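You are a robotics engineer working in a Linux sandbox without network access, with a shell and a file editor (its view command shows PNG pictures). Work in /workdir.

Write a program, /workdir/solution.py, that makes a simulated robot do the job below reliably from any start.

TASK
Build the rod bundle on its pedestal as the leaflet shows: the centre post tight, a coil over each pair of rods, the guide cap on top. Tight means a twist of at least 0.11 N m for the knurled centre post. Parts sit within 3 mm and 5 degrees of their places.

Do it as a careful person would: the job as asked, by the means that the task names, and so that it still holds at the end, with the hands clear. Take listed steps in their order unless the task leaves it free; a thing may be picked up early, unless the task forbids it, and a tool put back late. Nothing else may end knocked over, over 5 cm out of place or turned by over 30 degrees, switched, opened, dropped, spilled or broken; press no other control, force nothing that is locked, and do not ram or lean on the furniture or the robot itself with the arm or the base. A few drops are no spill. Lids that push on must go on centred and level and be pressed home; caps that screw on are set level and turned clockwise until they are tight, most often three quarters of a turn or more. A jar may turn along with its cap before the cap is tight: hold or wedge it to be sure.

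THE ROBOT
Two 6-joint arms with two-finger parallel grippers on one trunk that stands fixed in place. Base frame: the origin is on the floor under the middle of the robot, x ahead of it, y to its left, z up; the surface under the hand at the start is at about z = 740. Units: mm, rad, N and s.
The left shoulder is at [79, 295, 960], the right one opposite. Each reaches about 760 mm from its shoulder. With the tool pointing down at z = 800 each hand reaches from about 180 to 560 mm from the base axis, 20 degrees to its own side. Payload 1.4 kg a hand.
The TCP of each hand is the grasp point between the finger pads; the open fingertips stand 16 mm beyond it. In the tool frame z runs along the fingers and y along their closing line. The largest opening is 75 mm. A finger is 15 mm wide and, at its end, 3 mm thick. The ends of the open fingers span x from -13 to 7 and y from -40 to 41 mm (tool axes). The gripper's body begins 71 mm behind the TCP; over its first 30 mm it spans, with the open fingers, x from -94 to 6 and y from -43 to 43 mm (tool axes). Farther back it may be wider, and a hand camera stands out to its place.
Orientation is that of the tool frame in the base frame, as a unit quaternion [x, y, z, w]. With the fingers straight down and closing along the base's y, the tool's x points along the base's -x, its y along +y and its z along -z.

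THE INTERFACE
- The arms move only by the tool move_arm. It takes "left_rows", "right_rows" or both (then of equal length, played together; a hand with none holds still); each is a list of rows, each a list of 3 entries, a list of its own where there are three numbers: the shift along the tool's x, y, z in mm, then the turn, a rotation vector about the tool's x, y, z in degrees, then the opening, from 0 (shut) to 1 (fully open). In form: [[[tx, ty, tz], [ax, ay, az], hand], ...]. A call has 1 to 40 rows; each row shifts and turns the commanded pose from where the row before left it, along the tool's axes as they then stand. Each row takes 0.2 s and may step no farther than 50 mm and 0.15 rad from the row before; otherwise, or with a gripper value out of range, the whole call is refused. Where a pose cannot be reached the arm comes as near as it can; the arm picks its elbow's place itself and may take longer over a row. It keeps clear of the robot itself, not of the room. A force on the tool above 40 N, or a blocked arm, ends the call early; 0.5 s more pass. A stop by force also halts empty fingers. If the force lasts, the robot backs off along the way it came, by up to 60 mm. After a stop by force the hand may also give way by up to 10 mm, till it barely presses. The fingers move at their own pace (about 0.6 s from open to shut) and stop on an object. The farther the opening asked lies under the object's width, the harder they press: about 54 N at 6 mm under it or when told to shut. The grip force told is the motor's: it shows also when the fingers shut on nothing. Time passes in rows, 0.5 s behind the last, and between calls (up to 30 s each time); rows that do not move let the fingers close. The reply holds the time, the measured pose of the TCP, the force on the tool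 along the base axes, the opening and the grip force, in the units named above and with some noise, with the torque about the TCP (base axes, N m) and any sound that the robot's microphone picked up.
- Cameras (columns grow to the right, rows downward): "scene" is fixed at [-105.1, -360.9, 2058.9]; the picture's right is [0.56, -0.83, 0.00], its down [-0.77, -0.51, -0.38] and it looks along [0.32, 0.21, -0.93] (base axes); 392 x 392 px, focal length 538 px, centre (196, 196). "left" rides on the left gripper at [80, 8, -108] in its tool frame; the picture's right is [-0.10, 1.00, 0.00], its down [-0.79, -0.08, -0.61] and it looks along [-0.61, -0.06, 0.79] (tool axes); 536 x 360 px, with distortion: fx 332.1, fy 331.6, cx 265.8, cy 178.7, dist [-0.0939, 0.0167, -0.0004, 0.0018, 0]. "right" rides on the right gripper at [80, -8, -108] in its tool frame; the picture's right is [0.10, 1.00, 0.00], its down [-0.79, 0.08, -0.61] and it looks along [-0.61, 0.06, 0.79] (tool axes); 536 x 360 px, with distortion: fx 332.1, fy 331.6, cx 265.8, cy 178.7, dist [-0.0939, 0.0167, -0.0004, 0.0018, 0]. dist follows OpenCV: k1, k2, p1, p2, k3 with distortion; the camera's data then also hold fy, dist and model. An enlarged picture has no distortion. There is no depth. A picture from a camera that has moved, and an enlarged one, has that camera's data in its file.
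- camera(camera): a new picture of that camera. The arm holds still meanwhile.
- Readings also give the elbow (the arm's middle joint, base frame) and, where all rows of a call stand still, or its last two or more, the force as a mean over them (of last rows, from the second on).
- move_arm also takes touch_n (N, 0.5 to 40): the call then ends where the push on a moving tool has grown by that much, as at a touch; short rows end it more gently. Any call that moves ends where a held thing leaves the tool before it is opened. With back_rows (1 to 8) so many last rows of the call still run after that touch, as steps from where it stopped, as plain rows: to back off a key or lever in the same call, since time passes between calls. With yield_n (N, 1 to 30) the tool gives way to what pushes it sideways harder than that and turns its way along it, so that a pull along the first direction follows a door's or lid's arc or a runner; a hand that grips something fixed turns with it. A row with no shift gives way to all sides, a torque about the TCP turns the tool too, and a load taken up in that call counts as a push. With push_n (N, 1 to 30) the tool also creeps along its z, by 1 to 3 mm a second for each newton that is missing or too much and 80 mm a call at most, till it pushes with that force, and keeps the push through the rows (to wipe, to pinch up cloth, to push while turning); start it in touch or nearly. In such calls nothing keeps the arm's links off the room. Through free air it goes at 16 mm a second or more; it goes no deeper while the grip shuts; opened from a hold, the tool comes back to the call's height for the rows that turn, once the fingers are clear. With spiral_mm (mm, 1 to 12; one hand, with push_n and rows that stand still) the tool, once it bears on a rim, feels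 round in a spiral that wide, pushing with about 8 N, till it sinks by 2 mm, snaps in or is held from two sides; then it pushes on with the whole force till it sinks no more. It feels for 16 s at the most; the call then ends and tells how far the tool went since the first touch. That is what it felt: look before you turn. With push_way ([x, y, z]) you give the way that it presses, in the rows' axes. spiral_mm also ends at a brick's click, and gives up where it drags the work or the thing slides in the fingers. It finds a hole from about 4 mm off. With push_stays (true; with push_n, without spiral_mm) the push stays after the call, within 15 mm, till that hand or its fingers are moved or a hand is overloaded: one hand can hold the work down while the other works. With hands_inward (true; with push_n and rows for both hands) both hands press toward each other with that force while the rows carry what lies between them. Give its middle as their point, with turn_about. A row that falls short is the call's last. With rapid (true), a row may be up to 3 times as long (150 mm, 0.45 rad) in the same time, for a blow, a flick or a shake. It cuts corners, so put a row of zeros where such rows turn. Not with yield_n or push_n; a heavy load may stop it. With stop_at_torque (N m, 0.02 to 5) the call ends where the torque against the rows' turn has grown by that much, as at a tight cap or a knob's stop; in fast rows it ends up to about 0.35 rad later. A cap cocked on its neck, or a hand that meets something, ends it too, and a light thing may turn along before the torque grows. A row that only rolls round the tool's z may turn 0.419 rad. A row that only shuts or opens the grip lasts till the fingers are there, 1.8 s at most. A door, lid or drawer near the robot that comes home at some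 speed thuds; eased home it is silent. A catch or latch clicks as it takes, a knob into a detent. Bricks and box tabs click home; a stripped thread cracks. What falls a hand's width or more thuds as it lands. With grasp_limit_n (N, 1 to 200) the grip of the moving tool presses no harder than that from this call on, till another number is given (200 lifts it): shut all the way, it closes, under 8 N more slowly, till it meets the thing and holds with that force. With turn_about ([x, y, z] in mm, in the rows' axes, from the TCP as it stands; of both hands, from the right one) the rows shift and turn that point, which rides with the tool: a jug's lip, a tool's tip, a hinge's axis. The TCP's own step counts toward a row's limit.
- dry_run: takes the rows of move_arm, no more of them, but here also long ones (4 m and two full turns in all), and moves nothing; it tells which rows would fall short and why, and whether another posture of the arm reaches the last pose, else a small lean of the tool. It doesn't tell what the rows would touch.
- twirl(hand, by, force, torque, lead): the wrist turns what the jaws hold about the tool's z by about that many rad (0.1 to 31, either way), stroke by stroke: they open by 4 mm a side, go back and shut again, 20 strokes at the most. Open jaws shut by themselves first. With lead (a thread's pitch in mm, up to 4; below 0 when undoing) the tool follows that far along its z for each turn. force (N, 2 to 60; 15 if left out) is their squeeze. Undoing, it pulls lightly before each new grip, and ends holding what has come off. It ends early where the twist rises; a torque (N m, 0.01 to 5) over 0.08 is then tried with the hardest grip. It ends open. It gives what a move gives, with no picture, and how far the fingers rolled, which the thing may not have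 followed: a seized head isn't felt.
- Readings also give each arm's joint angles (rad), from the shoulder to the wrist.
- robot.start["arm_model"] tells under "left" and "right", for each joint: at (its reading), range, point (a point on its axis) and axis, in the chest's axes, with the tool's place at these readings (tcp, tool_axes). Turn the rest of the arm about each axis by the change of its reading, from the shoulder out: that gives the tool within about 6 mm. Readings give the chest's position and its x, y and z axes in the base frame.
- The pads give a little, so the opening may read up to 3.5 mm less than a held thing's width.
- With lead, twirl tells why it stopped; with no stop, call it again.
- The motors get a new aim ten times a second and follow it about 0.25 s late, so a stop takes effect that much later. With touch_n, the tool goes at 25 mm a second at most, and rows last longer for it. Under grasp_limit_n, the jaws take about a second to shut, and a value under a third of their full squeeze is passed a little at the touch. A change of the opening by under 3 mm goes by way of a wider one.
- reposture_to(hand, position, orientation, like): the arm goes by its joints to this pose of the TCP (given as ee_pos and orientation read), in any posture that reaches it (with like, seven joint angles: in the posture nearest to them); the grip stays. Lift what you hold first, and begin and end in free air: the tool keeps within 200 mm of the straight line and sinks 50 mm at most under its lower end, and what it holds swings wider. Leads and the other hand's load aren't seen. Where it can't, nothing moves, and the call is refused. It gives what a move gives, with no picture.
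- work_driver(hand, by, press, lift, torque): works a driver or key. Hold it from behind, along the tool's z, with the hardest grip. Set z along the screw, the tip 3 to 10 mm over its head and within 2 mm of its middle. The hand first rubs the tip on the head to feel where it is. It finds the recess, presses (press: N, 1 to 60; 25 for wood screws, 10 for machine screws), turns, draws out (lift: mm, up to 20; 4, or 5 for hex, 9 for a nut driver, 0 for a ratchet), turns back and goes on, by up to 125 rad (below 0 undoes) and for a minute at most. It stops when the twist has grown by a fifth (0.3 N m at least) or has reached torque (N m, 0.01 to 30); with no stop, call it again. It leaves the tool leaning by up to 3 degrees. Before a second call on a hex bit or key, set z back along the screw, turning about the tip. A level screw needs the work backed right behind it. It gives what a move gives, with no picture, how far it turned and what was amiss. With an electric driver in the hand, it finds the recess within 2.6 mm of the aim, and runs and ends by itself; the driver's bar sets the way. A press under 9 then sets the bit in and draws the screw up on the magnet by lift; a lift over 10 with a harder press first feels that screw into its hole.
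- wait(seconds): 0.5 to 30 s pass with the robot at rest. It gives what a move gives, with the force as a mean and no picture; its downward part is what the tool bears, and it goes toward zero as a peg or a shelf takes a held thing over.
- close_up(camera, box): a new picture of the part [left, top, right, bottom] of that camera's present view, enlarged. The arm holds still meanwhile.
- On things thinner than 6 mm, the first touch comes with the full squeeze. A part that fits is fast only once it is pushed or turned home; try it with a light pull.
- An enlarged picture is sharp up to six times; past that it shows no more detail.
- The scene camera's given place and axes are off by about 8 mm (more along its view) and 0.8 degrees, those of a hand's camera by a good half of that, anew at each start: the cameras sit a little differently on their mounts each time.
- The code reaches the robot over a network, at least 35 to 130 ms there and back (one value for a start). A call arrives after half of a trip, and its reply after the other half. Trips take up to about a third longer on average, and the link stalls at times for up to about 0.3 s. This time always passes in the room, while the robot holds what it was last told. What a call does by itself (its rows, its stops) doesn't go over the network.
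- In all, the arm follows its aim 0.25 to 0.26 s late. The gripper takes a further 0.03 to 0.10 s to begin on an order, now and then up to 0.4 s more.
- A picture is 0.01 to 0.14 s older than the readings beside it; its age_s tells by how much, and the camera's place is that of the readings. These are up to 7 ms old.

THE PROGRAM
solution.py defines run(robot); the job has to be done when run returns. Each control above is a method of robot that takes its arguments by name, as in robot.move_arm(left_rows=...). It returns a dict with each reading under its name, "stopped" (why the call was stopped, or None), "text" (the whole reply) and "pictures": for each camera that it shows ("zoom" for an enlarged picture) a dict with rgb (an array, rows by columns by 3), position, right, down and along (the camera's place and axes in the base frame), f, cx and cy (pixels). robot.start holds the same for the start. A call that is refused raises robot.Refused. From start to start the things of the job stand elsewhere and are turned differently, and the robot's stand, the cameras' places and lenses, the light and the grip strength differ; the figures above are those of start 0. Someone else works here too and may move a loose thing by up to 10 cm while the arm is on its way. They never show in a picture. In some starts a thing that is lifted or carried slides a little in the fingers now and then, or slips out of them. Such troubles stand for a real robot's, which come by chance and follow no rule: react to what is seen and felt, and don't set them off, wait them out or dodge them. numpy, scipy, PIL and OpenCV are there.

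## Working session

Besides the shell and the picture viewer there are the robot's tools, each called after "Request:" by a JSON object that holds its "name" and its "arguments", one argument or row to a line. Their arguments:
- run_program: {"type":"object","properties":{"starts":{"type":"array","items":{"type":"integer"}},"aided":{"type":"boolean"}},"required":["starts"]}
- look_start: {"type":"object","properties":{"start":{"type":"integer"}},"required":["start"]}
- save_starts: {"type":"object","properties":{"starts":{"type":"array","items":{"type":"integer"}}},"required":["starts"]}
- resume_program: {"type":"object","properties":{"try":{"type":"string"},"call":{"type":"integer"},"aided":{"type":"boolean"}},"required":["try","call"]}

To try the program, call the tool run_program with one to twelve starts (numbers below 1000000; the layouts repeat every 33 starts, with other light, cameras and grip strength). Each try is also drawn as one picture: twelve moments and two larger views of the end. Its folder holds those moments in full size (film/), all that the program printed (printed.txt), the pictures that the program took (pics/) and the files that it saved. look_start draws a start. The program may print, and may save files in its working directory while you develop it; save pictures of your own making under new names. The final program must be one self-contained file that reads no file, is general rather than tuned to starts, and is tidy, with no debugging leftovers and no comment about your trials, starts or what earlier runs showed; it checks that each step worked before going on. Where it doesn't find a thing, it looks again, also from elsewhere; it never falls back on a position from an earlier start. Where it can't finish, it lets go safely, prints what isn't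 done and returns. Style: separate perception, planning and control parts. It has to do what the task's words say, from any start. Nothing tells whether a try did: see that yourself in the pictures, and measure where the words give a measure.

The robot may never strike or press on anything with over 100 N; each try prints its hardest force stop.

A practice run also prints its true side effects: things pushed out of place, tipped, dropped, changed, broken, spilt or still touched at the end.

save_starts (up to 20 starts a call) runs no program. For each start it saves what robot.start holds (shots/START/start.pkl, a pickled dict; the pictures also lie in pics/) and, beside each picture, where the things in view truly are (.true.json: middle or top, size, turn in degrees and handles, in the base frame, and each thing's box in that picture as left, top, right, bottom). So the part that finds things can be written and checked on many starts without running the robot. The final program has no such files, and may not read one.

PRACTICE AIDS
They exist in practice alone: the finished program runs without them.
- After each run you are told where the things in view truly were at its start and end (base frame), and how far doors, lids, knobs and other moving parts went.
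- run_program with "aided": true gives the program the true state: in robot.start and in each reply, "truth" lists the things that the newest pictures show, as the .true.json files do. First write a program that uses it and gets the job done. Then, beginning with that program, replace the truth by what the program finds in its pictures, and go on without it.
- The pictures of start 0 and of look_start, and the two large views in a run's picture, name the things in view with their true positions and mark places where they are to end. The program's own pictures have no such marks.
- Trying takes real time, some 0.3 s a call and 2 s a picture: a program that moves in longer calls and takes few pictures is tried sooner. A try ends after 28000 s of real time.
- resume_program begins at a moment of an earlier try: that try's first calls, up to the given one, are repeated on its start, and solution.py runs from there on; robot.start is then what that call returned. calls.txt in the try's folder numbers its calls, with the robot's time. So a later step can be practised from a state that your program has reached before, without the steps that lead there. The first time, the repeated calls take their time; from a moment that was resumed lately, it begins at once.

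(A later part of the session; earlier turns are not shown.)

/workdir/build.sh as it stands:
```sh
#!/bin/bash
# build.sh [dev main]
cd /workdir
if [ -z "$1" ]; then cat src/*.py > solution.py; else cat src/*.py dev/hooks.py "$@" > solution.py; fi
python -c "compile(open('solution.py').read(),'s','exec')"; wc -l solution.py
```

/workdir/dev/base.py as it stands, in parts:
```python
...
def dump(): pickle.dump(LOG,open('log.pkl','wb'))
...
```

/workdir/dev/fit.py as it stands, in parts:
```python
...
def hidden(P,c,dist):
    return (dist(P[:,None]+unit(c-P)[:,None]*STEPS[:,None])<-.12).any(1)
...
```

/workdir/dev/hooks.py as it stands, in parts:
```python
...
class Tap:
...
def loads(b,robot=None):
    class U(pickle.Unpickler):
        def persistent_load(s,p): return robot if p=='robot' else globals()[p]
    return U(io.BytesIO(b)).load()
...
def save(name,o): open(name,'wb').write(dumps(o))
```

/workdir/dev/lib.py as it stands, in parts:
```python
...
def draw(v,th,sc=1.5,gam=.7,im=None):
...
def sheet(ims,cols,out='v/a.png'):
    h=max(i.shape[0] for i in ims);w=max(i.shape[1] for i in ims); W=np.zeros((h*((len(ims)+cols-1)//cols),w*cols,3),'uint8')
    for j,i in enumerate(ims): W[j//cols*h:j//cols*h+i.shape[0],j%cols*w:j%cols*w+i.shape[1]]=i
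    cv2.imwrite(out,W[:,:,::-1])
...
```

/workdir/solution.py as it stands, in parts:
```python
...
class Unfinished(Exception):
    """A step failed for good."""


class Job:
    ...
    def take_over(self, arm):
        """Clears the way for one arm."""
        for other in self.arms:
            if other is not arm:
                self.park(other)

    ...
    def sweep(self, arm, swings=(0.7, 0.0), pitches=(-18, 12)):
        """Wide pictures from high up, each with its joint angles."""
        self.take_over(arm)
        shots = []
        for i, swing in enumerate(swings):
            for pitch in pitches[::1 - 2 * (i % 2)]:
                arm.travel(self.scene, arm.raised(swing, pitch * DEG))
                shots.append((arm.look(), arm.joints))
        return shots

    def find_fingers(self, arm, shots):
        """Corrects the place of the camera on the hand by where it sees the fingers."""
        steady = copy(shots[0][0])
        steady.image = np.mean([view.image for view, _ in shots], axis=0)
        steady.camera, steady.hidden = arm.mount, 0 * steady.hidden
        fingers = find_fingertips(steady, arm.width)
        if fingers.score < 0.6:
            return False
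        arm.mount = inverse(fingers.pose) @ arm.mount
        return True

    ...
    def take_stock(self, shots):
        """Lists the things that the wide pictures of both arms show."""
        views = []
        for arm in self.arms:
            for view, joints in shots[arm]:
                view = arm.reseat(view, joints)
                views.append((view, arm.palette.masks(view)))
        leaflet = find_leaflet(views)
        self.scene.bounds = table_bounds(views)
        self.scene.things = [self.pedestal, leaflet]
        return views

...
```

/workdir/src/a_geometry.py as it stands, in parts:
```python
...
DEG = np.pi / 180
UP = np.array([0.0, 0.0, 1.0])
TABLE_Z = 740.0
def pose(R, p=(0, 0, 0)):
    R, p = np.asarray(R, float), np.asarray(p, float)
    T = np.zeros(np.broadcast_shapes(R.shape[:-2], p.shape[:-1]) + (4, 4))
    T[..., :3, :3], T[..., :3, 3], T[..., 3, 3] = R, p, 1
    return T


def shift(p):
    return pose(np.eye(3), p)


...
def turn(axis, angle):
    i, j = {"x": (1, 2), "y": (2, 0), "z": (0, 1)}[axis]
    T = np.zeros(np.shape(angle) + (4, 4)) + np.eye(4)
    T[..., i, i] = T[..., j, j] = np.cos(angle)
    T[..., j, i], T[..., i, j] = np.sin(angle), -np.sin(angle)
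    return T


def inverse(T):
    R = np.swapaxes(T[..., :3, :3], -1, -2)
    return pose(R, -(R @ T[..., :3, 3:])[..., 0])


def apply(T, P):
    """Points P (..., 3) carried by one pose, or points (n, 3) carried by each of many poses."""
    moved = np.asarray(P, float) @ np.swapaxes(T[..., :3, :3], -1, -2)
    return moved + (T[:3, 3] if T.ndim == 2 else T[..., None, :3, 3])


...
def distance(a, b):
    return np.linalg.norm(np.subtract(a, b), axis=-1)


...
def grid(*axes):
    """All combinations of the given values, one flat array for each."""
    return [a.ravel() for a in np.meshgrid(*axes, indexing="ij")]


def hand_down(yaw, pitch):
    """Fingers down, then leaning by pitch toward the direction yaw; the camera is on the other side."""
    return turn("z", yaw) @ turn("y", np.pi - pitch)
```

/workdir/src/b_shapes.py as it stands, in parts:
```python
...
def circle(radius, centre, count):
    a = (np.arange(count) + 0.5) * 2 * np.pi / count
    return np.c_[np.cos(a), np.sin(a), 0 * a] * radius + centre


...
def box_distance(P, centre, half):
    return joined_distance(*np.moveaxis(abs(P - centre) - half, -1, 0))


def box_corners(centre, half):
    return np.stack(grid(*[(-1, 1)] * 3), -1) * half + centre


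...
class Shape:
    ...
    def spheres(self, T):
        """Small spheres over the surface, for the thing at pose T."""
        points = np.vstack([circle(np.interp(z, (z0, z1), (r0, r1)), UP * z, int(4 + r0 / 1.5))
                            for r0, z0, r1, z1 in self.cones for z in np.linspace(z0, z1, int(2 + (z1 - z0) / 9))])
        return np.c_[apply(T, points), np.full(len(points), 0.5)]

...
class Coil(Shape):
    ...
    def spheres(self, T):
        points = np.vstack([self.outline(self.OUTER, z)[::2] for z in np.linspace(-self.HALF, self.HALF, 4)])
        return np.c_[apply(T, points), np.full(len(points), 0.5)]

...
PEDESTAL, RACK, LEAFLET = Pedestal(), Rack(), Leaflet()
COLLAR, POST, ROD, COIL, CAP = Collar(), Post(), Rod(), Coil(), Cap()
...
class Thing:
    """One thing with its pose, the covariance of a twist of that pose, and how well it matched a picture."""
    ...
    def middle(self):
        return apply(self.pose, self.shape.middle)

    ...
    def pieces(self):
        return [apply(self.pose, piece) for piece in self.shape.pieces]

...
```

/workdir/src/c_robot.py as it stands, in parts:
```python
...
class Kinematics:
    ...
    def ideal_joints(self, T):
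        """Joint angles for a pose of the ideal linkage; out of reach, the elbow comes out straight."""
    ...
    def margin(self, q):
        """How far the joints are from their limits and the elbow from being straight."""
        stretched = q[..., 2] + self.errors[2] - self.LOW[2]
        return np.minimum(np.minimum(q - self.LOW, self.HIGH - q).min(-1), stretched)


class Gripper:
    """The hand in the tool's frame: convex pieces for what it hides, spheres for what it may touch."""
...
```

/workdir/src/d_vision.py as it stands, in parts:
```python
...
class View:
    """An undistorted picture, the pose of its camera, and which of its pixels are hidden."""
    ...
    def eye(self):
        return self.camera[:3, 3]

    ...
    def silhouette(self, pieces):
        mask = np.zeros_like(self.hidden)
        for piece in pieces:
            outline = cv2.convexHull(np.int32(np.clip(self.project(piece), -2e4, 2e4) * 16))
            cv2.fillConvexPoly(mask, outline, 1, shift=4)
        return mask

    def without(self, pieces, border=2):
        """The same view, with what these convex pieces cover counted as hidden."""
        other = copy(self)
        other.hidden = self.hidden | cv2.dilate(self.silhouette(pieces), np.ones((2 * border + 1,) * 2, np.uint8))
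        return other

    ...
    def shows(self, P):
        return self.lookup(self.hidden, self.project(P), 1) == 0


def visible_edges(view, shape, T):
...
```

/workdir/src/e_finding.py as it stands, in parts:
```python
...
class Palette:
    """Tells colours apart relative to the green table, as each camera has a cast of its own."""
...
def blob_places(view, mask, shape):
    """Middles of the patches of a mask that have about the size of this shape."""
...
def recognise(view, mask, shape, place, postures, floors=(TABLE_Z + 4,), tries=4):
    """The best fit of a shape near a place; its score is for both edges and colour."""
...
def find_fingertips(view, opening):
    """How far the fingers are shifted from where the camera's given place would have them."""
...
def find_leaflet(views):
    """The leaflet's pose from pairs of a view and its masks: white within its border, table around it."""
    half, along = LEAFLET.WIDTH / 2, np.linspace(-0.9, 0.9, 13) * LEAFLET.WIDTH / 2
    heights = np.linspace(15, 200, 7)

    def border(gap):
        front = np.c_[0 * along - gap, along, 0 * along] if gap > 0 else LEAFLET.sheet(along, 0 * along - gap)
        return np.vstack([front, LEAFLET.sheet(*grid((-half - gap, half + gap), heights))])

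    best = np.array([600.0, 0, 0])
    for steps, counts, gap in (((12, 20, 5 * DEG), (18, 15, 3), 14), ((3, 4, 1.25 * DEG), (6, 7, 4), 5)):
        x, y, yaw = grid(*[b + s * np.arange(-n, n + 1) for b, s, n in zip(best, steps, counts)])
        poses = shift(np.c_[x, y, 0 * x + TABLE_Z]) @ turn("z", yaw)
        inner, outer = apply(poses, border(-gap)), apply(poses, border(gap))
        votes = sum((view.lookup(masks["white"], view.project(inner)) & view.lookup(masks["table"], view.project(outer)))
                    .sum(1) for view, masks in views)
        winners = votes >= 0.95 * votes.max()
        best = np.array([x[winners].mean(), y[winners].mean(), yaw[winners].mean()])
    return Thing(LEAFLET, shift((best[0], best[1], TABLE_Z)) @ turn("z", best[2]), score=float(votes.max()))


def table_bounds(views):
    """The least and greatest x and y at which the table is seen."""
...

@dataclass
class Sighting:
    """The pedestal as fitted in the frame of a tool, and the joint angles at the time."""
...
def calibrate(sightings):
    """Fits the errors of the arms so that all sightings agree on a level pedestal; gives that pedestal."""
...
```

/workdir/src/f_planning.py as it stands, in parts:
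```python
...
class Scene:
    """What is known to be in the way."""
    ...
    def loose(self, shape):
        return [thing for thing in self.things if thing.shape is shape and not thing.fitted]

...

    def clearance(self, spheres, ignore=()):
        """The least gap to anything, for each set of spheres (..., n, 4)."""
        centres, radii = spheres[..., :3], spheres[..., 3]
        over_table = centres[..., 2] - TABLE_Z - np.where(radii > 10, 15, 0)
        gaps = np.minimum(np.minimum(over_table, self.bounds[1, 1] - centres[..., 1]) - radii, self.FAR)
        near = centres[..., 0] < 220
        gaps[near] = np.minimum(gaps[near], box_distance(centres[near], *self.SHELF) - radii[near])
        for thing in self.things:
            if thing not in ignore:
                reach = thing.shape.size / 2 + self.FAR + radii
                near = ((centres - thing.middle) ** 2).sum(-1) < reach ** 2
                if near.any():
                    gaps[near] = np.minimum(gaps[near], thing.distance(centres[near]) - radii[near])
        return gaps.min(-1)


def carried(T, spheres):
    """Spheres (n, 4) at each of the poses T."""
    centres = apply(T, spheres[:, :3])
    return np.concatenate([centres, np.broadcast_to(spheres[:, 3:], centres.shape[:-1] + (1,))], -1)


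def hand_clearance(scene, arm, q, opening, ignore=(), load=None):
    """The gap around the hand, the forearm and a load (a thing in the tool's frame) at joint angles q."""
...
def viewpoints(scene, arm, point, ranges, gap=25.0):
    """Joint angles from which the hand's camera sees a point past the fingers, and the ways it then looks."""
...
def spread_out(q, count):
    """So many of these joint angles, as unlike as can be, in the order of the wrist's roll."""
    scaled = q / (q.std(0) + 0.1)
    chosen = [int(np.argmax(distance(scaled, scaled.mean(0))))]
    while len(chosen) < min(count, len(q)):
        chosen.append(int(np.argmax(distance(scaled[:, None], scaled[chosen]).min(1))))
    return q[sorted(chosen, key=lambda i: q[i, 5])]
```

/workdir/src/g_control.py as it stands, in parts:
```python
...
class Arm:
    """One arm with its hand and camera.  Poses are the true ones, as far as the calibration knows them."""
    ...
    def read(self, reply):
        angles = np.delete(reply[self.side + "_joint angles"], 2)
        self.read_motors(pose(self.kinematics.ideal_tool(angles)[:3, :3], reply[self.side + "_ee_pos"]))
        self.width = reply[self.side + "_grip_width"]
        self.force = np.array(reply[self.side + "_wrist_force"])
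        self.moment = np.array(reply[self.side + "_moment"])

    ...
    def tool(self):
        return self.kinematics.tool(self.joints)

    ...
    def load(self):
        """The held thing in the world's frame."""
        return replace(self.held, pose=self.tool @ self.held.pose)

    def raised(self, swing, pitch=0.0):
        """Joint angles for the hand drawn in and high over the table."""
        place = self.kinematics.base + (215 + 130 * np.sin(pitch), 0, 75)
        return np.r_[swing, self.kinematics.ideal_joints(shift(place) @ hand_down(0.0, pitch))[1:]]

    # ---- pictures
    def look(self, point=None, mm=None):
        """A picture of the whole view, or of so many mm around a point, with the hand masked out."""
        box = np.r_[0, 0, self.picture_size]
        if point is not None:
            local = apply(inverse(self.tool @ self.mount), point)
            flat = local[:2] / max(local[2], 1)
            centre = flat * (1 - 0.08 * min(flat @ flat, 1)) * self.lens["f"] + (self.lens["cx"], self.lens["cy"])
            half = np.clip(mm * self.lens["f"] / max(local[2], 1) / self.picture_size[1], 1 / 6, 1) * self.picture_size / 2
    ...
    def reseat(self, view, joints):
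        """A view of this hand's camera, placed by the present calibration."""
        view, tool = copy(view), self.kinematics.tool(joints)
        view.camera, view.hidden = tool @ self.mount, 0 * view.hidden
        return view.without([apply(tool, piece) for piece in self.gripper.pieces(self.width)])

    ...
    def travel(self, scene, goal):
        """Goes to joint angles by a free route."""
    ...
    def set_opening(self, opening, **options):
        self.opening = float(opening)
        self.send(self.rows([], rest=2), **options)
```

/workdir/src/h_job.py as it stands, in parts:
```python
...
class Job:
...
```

```bash
cd /workdir; cat > dev/t6.py <<'E'
exec(open('dev/lib.py').read())
class Fake:
    start=pickle.load(open('shots/0/start.pkl','rb'))
job=Job(Fake)
X,Y=grid(np.arange(175,720,15),np.arange(-590,560,15)); P=np.c_[X,Y,0*X+757]
pic=dict(rgb=np.zeros((357,536,3)),f=300,cx=268,cy=178.5)
def Q(a,sw,yaw,pitch,r,z):
    k=a.kinematics; return k.ideal_joints(shift(k.base)@turn('z',k.sign*sw*DEG)@shift((r,0,z-960))@hand_down(k.sign*yaw*DEG,pitch*DEG))
C=[];K=[]
for key in zip(*grid([-15,0,15,30,45],range(-100,101,25),[-10,0,10,20],[260,300,340],[1000,1030])):
    c=0
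    for a in job.arms:
        q=Q(a,*key)
        if a.kinematics.margin(q)<.08: break
        sp=carried(a.kinematics.tool(q),a.gripper.spheres(75))
        if a.side=='left' and (sp[:,1]+sp[:,3]).max()>440 or (abs(sp[:,1])-sp[:,3]).min()<20 or hand_clearance(job.scene,a,q,75)<39: break
        v=a.reseat(View(pic,None),q); v.hidden=cv2.dilate(v.hidden,np.ones((25,25),'uint8')); v.hidden[:14]=v.hidden[-14:]=1; v.hidden[:,:14]=v.hidden[:,-14:]=1
        s=np.linspace(v.eye,P,30,axis=1)
        c=c+v.shows(P)*(box_distance(s,*Scene.SHELF).min(1)>10)*np.clip((680-distance(P,v.eye))/150,0,1)
    else: C.append(c);K.append(key)
C=np.array(C); print(len(C))
f=lambda c:(1-np.exp(-1.5*c)).mean(-1)
for n in(4,5):
    ch=list(range(n))
    for it in range(6):
        for i in range(n): ch[i]=int(np.argmax(f(C+C[[c for j,c in enumerate(ch) if j!=i]].sum(0))))
    c=C[ch].sum(0); print([tuple(int(x) for x in K[i]) for i in ch],f(c),(c<.5).mean(),(c<1.5).mean())
    print('\n'.join(''.join(str(int(round(x))) for x in r) for r in c.reshape(len(set(X)),-1)[::-3,::-1]))
E
python dev/t6.py
```

```text
354
[(30, -75, 10, 300, 1000), (30, 25, 10, 340, 1000), (0, -75, 20, 260, 1000), (-15, 25, 10, 260, 1000)] 0.8810803225664658 0.033696033696033696 0.3246753246753247
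00000011111121110000000001122222221111112222222110000000001112211111100000000
00111111111222211111111222222222222122112222222122211111111222221111111110011
10111111122333333221112222233332221122112222333222222112233333332111111111111
11101122222333333332222322233333321222211333333222322123333333332222111111111
11112222223333333322223222333333323445432333333322223222333333332222221111111
22222222223333333222332223333444444555544444433332223322233333333222222222222
22222222222333332222233323444444455544455444444433233222223333322222222222222
22222222222222222222222222224444333444443334442222222222222222222222222222222
22222223333222222222222222221122233322333322112222222222222212223333222222221
22222222222211111222222221122223322222222332222211222222211111222222222222221
22222222222111111122211111112211122222222111121111111122111111122222222222111
12222222221111111011111111111111111222211111111111111111011111112222222222111
11111111101111000001111111111111111122111111111111111110000001110111111111111
[(30, -75, 10, 260, 1000), (30, 25, 20, 340, 1000), (0, -100, 0, 340, 1000), (0, -50, 10, 260, 1000), (0, 50, 10, 300, 1030)] 0.9368912379106162 0.002808002808002808 0.16707616707616707
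11111111101111122221111111111111111222211111111111111122222111110111111111111
11121111122222233222221122222222222222222222222222112222223222222111112111111
22222221222333343322221222433443333331333333433332211222234333322221222222100
11112223333333344422211224544444443333334444444542211222444333333232222111111
11112222333333344433223334454444444445444444445543333223444333333332221111111
11122222233334444433443344434444455566555444443444334433444443333222222111111
22222223333333334443334433333344444444444444333333444333444333333333222222221
11122222222333333343322222223333322222222343333222222333433333332222222211111
11111222222222333321222222233322222222222222233322222222233322222222211111111
33333333332333322232223333222233333444433333222233333223222233333333333333333
22222222222322222233221122222233333344333333222222212223222222222222222222233
22222222222222222232111111222223333322333332222221111112222222222222222222222
12222212222222211112111111112223332222223332222111111121111222222221122221111
```

```bash
cd /workdir; python - <<'E'
s=open('src/g_control.py').read()
a=s.index("    def raised(self"); b=s.index("    # ---- pictures")
s=s[:a]+'''    def raised(self, swing, yaw=0.0, pitch=15 * DEG, radius=260.0, height=290.0):
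        """Joint angles for the hand high over the table; swing and yaw count toward the other arm."""
        kinematics = self.kinematics
        place = kinematics.base * (1, 1, 0) + (radius, 0, TABLE_Z + height)
        q = kinematics.ideal_joints(shift(place) @ hand_down(kinematics.sign * yaw, pitch))
        return q + np.eye(6)[0] * swing

'''+s[b:]
open('src/g_control.py','w').write(s)
s=open('src/e_finding.py').read()
s=s.replace('''@dataclass
class Sighting:''','''def update_stock(scene, views, counts):
    """Brings the loose things of the scene up to date with wide views, given as pairs with their masks."""
    backdrop = [box_corners(*scene.SHELF)] + [piece for thing in scene.things if thing.fitted for piece in thing.pieces()]
    views = [(view.without(backdrop, 4), masks) for view, masks in views]
    for shape, count in counts.items():
        places, near = [], 12 + shape.size / 4
        for view, masks in views:
            mask = masks[shape.colour] & (view.hidden == 0)
            places += [(view, mask, place) for place in blob_places(view, mask, shape) if scene.on_table(place)]
        for thing in scene.loose(shape):
            in_view = any(distance(view.eye, thing.middle) < 450 and view.shows(apply(thing.pose, shape.corners)).all()
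                          for view, _ in views)
            if in_view and all(distance(place[:2], thing.middle[:2]) > near for *_, place in places):
                scene.things.remove(thing)
        places.sort(key=lambda entry: -entry[0].shows(circle(shape.size / 2, entry[2], 12)).mean()
                    + distance(entry[0].eye, entry[2]) / 1000)
        tried = []
        for view, mask, place in places:
            known = [thing for thing in scene.loose(shape) if distance(place[:2], thing.middle[:2]) < near]
            if any(thing.score > 0.7 for thing in known) or sum(distance(place, old) < near for old in tried) > 1:
                continue
            tried.append(place)
            fit = recognise(view, mask, shape, place, shape.postures, tries=3)
            if fit and fit.score > 0.35:
                rivals = [fit] + [thing for thing in scene.loose(shape) if distance(fit.middle, thing.middle) < near]
                scene.things = [thing for thing in scene.things if thing not in rivals]
                scene.things.append(max(rivals, key=lambda thing: thing.score))
        for thing in sorted(scene.loose(shape), key=lambda thing: -thing.score)[count:]:
            scene.things.remove(thing)


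@dataclass
class Sighting:''')
s=s.replace("@ turn(\"z\", best[2]), score=float(votes.max()))","@ turn(\"z\", best[2]), fitted=True)")
open('src/e_finding.py','w').write(s)
s=open('src/f_planning.py').read()
s=s.replace('''    def clearance(self''','''    def on_table(self, point):
        return np.all((point[:2] > self.bounds[0] + 10) & (point[:2] < self.bounds[1] - 10))

    def clearance(self''')
open('src/f_planning.py','w').write(s)
E
cat > src/h_job.py <<'E'


# =====================================================================================
# The job
# =====================================================================================
class Unfinished(Exception):
    """A step failed for good."""


class Job:
    PARK = {"left": 0.0, "right": -0.5}  # swing of each arm at rest
    COUNTS = {RACK: 1, COLLAR: 1, POST: 1, CAP: 1, COIL: 4}
    # Swing, yaw and pitch in degrees, radius and height of the poses from which a hand surveys its side.
    SURVEY = ((0, 50, 10, 300, 290), (30, 25, 20, 340, 260), (30, -75, 10, 260, 260), (0, -100, 0, 340, 260),
              (0, -50, 10, 260, 260))

    def __init__(self, robot):
        self.arms = [Arm(robot, "left"), Arm(robot, "right")]
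        self.scene = Scene()
        self.pedestal = None

    def park(self, arm):
        goal = arm.raised(self.PARK[arm.side])
        if abs(arm.joints - goal).max() > 0.1:
            arm.travel(self.scene, goal)

    def take_over(self, arm):
        """Clears the way for one arm."""
        for other in self.arms:
            if other is not arm:
                self.park(other)

    # ---- getting to know the table
    def sweep(self, arm):
        """Wide pictures from high up, each with its joint angles."""
        self.take_over(arm)
        shots = []
        for swing, yaw, pitch, radius, height in self.SURVEY:
            arm.travel(self.scene, arm.raised(swing * DEG, yaw * DEG, pitch * DEG, radius, height))
            shots.append((arm.look(), arm.joints))
        return shots

    def find_fingers(self, arm, shots):
        """Corrects the place of the camera on the hand by where it sees the fingers."""
        steady = copy(shots[0][0])
        steady.image = np.mean([view.image for view, _ in shots], axis=0)
        steady.camera, steady.hidden = arm.mount, 0 * steady.hidden
        fingers = find_fingertips(steady, arm.width)
        if fingers.score < 0.6:
            return False
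        arm.mount = inverse(fingers.pose) @ arm.mount
        return True

    def sight_pedestal(self, arm, view, joints, place, floors):
        seen = recognise(view, arm.palette.masks(view)["cream"], PEDESTAL, place, PEDESTAL.postures, floors, 2)
        if seen is None or seen.score < 0.7 or len(visible_edges(view, PEDESTAL, seen.pose)) < 110:
            return []
        return [Sighting(arm.kinematics, joints, replace(seen, pose=arm.mount @ inverse(view.camera) @ seen.pose))]

    def take_stock(self, shots):
        """Lists the things that the wide pictures of both arms show."""
        views = [(arm, arm.reseat(view, joints)) for arm in self.arms for view, joints in shots[arm]]
        views = [(view, arm.palette.masks(view)) for arm, view in views]
        self.scene.bounds = table_bounds(views)
        self.scene.things = [self.pedestal, find_leaflet(views)]
        update_stock(self.scene, views, self.COUNTS)
        for rack in self.scene.loose(RACK):
            self.scene.things += [Thing(ROD, rack.pose @ shift(place - UP * RACK.DEPTH)) for place in RACK.PLACES]

    def prepare(self):
        shots, sightings = {}, []
        for arm in self.arms:
            arm.set_opening(Gripper.FULL)
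            shots[arm] = self.sweep(arm)
            arm.palette = Palette([view for view, _ in shots[arm]])
            self.find_fingers(arm, shots[arm])
            for view, joints in shots[arm]:
                view = arm.reseat(view, joints)
                for place in blob_places(view, arm.palette.masks(view)["cream"], PEDESTAL):
                    sightings += self.sight_pedestal(arm, view, joints, place, TABLE_Z + np.arange(-45, 46, 15))
        self.pedestal = calibrate(sightings)
        self.take_stock(shots)
        for arm in self.arms[::-1]:
            self.take_over(arm)
            centre = self.pedestal.pose[:3, 3]
            options, _ = viewpoints(self.scene, arm, centre, (230, 280, 330), gap=38)
            for q in spread_out(options, 7):
                arm.travel(self.scene, q)
                view = arm.look(centre, 230)
                sightings += self.sight_pedestal(arm, view, arm.joints, centre, TABLE_Z + np.arange(-15, 16, 15))
            self.pedestal = calibrate(sightings)
        self.shots, self.sightings = shots, sightings
        self.take_stock(shots)
E
cat > dev/m1.py <<'E'
def run(robot):
    robot=Tap(robot); t0=time.time()
    try:
        job=Job(robot); job.prepare()
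        for a in job.arms: print(a.side,a.mount[:3,3]-a.given_mount[:3,3],a.kinematics.errors[:6]/DEG,a.kinematics.errors[12:15],a.kinematics.errors[15:18]/DEG,a.kinematics.errors[18:21],sum(s.kinematics is a.kinematics for s in job.sightings))
        print(job.scene.bounds.ravel())
        for t in job.scene.things:
            if t.shape is not ROD: print(t.shape.name,t.middle,round(t.tilt/DEG),round(t.score,2))
        save('job.pkl',job)
    except Exception: traceback.print_exc(file=sys.stdout)
    print('real',time.time()-t0,'sim',robot.t,'calls',robot.n); pickle.dump((robot.start,robot.log),open('log.pkl','wb'))
E
./build.sh dev/m1.py
```

```text
1352 solution.py
```

Request:
{"name": "run_program", "arguments": {
  "starts": [17,29]
}}

```text
start 17: the program ran to its end; ended at 93 s after 53 calls; force stops 0; side effects: none; picture: runs/010_start17/film.png
truly, at the start (base frame, mm): rod collar middle [538.0, -497.0, 772.0], turned 50.0 degrees; blue-tipped rod middle [436.0, 162.0, 810.0], turned -90.0 degrees; blue-tipped rod middle [436.0, 124.0, 810.0], turned -90.0 degrees; blue-tipped rod middle [436.0, 86.0, 810.0], turned -90.0 degrees; blue-tipped rod middle [436.0, 48.0, 810.0], turned -90.0 degrees; blue-tipped rod middle [480.0, 162.0, 810.0], turned -90.0 degrees; blue-tipped rod middle [480.0, 124.0, 810.0], turned -90.0 degrees; blue-tipped rod middle [480.0, 86.0, 810.0], turned -90.0 degrees; blue-tipped rod middle [480.0, 48.0, 810.0], turned -90.0 degrees; tied copper coil middle [299.0, -94.0, 757.0], turned 169.0 degrees; tied copper coil middle [265.0, 107.0, 757.0], turned 17.0 degrees; tied copper coil middle [642.0, 165.0, 757.0], turned -51.0 degrees; tied copper coil middle [398.0, 329.0, 757.0], turned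 -7.0 degrees; guide cap middle [338.0, -299.0, 762.0], turned -82.0 degrees; knurled centre post middle [565.0, -327.0, 764.0], turned 88.0 degrees; setting pedestal middle [430.0, -110.0, 761.0], turned -90.0 degrees
truly, at the end (base frame, mm): rod collar middle [538.0, -497.0, 772.0], turned 50.0 degrees; blue-tipped rod middle [436.0, 162.0, 810.0], turned -90.0 degrees; blue-tipped rod middle [436.0, 124.0, 810.0], turned -90.0 degrees; blue-tipped rod middle [436.0, 86.0, 810.0], turned -90.0 degrees; blue-tipped rod middle [436.0, 48.0, 810.0], turned -90.0 degrees; blue-tipped rod middle [480.0, 162.0, 810.0], turned -90.0 degrees; blue-tipped rod middle [480.0, 124.0, 810.0], turned -90.0 degrees; blue-tipped rod middle [480.0, 86.0, 810.0], turned -90.0 degrees; blue-tipped rod middle [480.0, 48.0, 810.0], turned -90.0 degrees; tied copper coil middle [299.0, -94.0, 757.0], turned 169.0 degrees; tied copper coil middle [265.0, 107.0, 757.0], turned 17.0 degrees; tied copper coil middle [642.0, 165.0, 757.0], turned -51.0 degrees; tied copper coil middle [398.0, 329.0, 757.0], turned -7.0 degrees; guide cap middle [338.0, -299.0, 762.0], turned -82.0 degrees; knurled centre post middle [565.0, -327.0, 764.0], turned 88.0 degrees; setting pedestal middle [430.0, -110.0, 761.0], turned -90.0 degrees
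left [ 8.36  8.64 -8.39] [-0.75  1.34  0.49  3.   -1.03 -0.35] [ 3.03  0.92 -1.09] [ 0.41 -0.86  0.  ] [-1.55 -0.56 -0.8 ] 7
right [1.71 0.76 3.13] [ 0.42  0.56 -0.85 -0.15  0.21 -1.77] [-3.03 -0.92 -1.58] [-0.08 -0.86  0.  ] [ 0.46 -1.06 -1.55] 9
[ 199.3  -739.03  997.72  529.31]
pedestal [ 426.3  -109.72  756.  ] 0 1.0
leaflet [ 662.22 -123.07  868.6 ] 0 0.0
rack [456.5  116.18 756.84] 5 0.8
collar [ 535.42 -494.1   776.66] 2 0.96
post [ 562.02 -325.38  768.09] 59 0.92
cap [ 334.79 -298.18  766.01] 8 0.92
coil [391.27 332.62 759.46] 2 0.95
coil [259.26 103.26 759.7 ] 2 0.98
coil [294.5  -97.62 758.9 ] 2 0.99
coil [630.8  168.12 760.83] 3 0.85
real 135.1885597705841 sim 93.3 calls 53

start 29: the program ran to its end; ended at 94 s after 53 calls; force stops 0; side effects: none; picture: runs/010_start29/film.png
truly, at the start (base frame, mm): rod collar middle [266.0, -331.0, 776.0], turned -169.0 degrees; blue-tipped rod middle [386.0, 262.0, 810.0], turned -90.0 degrees; blue-tipped rod middle [386.0, 224.0, 810.0], turned -90.0 degrees; blue-tipped rod middle [386.0, 186.0, 810.0], turned -90.0 degrees; blue-tipped rod middle [386.0, 148.0, 810.0], turned -90.0 degrees; blue-tipped rod middle [430.0, 262.0, 810.0], turned -90.0 degrees; blue-tipped rod middle [430.0, 224.0, 810.0], turned -90.0 degrees; blue-tipped rod middle [430.0, 186.0, 810.0], turned -90.0 degrees; blue-tipped rod middle [430.0, 148.0, 810.0], turned -90.0 degrees; tied copper coil middle [623.0, 342.0, 757.0], turned -95.0 degrees; tied copper coil middle [479.0, 337.0, 757.0], turned 169.0 degrees; tied copper coil middle [481.0, 201.0, 762.0], turned 56.0 degrees; tied copper coil middle [213.0, 80.0, 757.0], turned -163.0 degrees; guide cap middle [412.0, -384.0, 762.0], turned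 111.0 degrees; knurled centre post middle [229.0, -114.0, 772.0], turned -81.0 degrees; setting pedestal middle [380.0, -10.0, 761.0], turned -90.0 degrees
truly, at the end (base frame, mm): rod collar middle [266.0, -331.0, 776.0], turned -169.0 degrees; blue-tipped rod middle [386.0, 262.0, 810.0], turned -90.0 degrees; blue-tipped rod middle [386.0, 224.0, 810.0], turned -90.0 degrees; blue-tipped rod middle [386.0, 186.0, 810.0], turned -90.0 degrees; blue-tipped rod middle [386.0, 148.0, 810.0], turned -90.0 degrees; blue-tipped rod middle [430.0, 262.0, 810.0], turned -90.0 degrees; blue-tipped rod middle [430.0, 224.0, 810.0], turned -90.0 degrees; blue-tipped rod middle [430.0, 186.0, 810.0], turned -90.0 degrees; blue-tipped rod middle [430.0, 148.0, 810.0], turned -90.0 degrees; tied copper coil middle [623.0, 342.0, 757.0], turned -95.0 degrees; tied copper coil middle [479.0, 337.0, 757.0], turned 169.0 degrees; tied copper coil middle [481.0, 201.0, 762.0], turned 56.0 degrees; tied copper coil middle [213.0, 80.0, 757.0], turned -163.0 degrees; guide cap middle [412.0, -384.0, 762.0], turned 111.0 degrees; knurled centre post middle [229.0, -114.0, 772.0], turned -81.0 degrees; setting pedestal middle [380.0, -10.0, 761.0], turned -90.0 degrees
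left [ 4.34 -1.01 -4.07] [-0.16  0.35 -0.16 -1.18  0.02 -1.05] [ 0.41  0.18 -0.24] [ 0.32 -1.08  0.  ] [-1.26 -0.49 -1.6 ] 8
right [6.41 2.09 1.32] [-0.09  0.68 -0.09 -0.98  0.38 -1.09] [-0.41 -0.18  0.01] [-0.28 -0.59 -0.  ] [ 0.21 -0.44 -1.07] 8
[ 160.91 -648.54  971.16  625.05]
pedestal [385.19 -10.4  756.  ] 0 0.87
leaflet [614.09  -4.48 868.6 ] 0 0.0
rack [416.1  206.5  756.61] 0 0.97
collar [633.49 159.99 779.06] 16 1.0
post [ 235.29 -117.7   774.9 ] 1 0.98
cap [ 417.31 -389.54  761.98] 5 0.92
coil [485.63 338.9  760.46] 2 0.92
coil [630.54 344.47 760.13] 2 0.85
coil [218.7   78.84 758.13] 2 0.97
coil [488.09 202.11 762.21] 11 0.71
real 136.26155161857605 sim 94.0 calls 53
```

```bash
cd /workdir; cat > dev/t7.py <<'E'
exec(open('dev/lib.py').read())
job=loads(open(sys.argv[1]+'/job.pkl','rb').read())
t=time.time(); job.pedestal=calibrate(job.sightings); print('cal',time.time()-t); t=time.time(); job.take_stock(job.shots); print('stock',time.time()-t)
for t in job.scene.things:
    if t.shape is not ROD: print(t.shape.name,t.middle,round(t.tilt/DEG),round(t.score,2))
ims=[]
for a in job.arms:
    for v,q in job.shots[a]:
        v=a.reseat(v,q); im=draw(v,None,1,.8)
        for th in job.scene.things+[None]:
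            m=v.silhouette(th.pieces() if th else [box_corners(*Scene.SHELF)]); cs,_=cv2.findContours(m,cv2.RETR_LIST,cv2.CHAIN_APPROX_NONE)
            if th is None or apply(inverse(v.camera),th.middle)[2]>50: cv2.drawContours(im,cs,-1,(255,0,255),1)
        ims.append(im)
sheet(ims[:9],3)
E
python dev/t7.py runs/010_start29
```

```text
cal 0.29257988929748535
stock 1.62355637550354
pedestal [385.19 -10.4  756.  ] 0 0.87
leaflet [613.09  -3.81 868.6 ] 0 0.0
rack [416.09 206.5  756.63] 1 0.96
collar [ 272.48 -334.39  780.14] 18 0.93
post [ 235.29 -117.7   774.89] 1 0.98
cap [ 417.32 -389.58  761.9 ] 5 0.92
coil [485.6  338.85 760.6 ] 2 0.92
coil [630.48 344.44 760.22] 2 0.85
coil [218.68  78.83 758.13] 2 0.97
coil [487.91 202.16 762.56] 11 0.7
```

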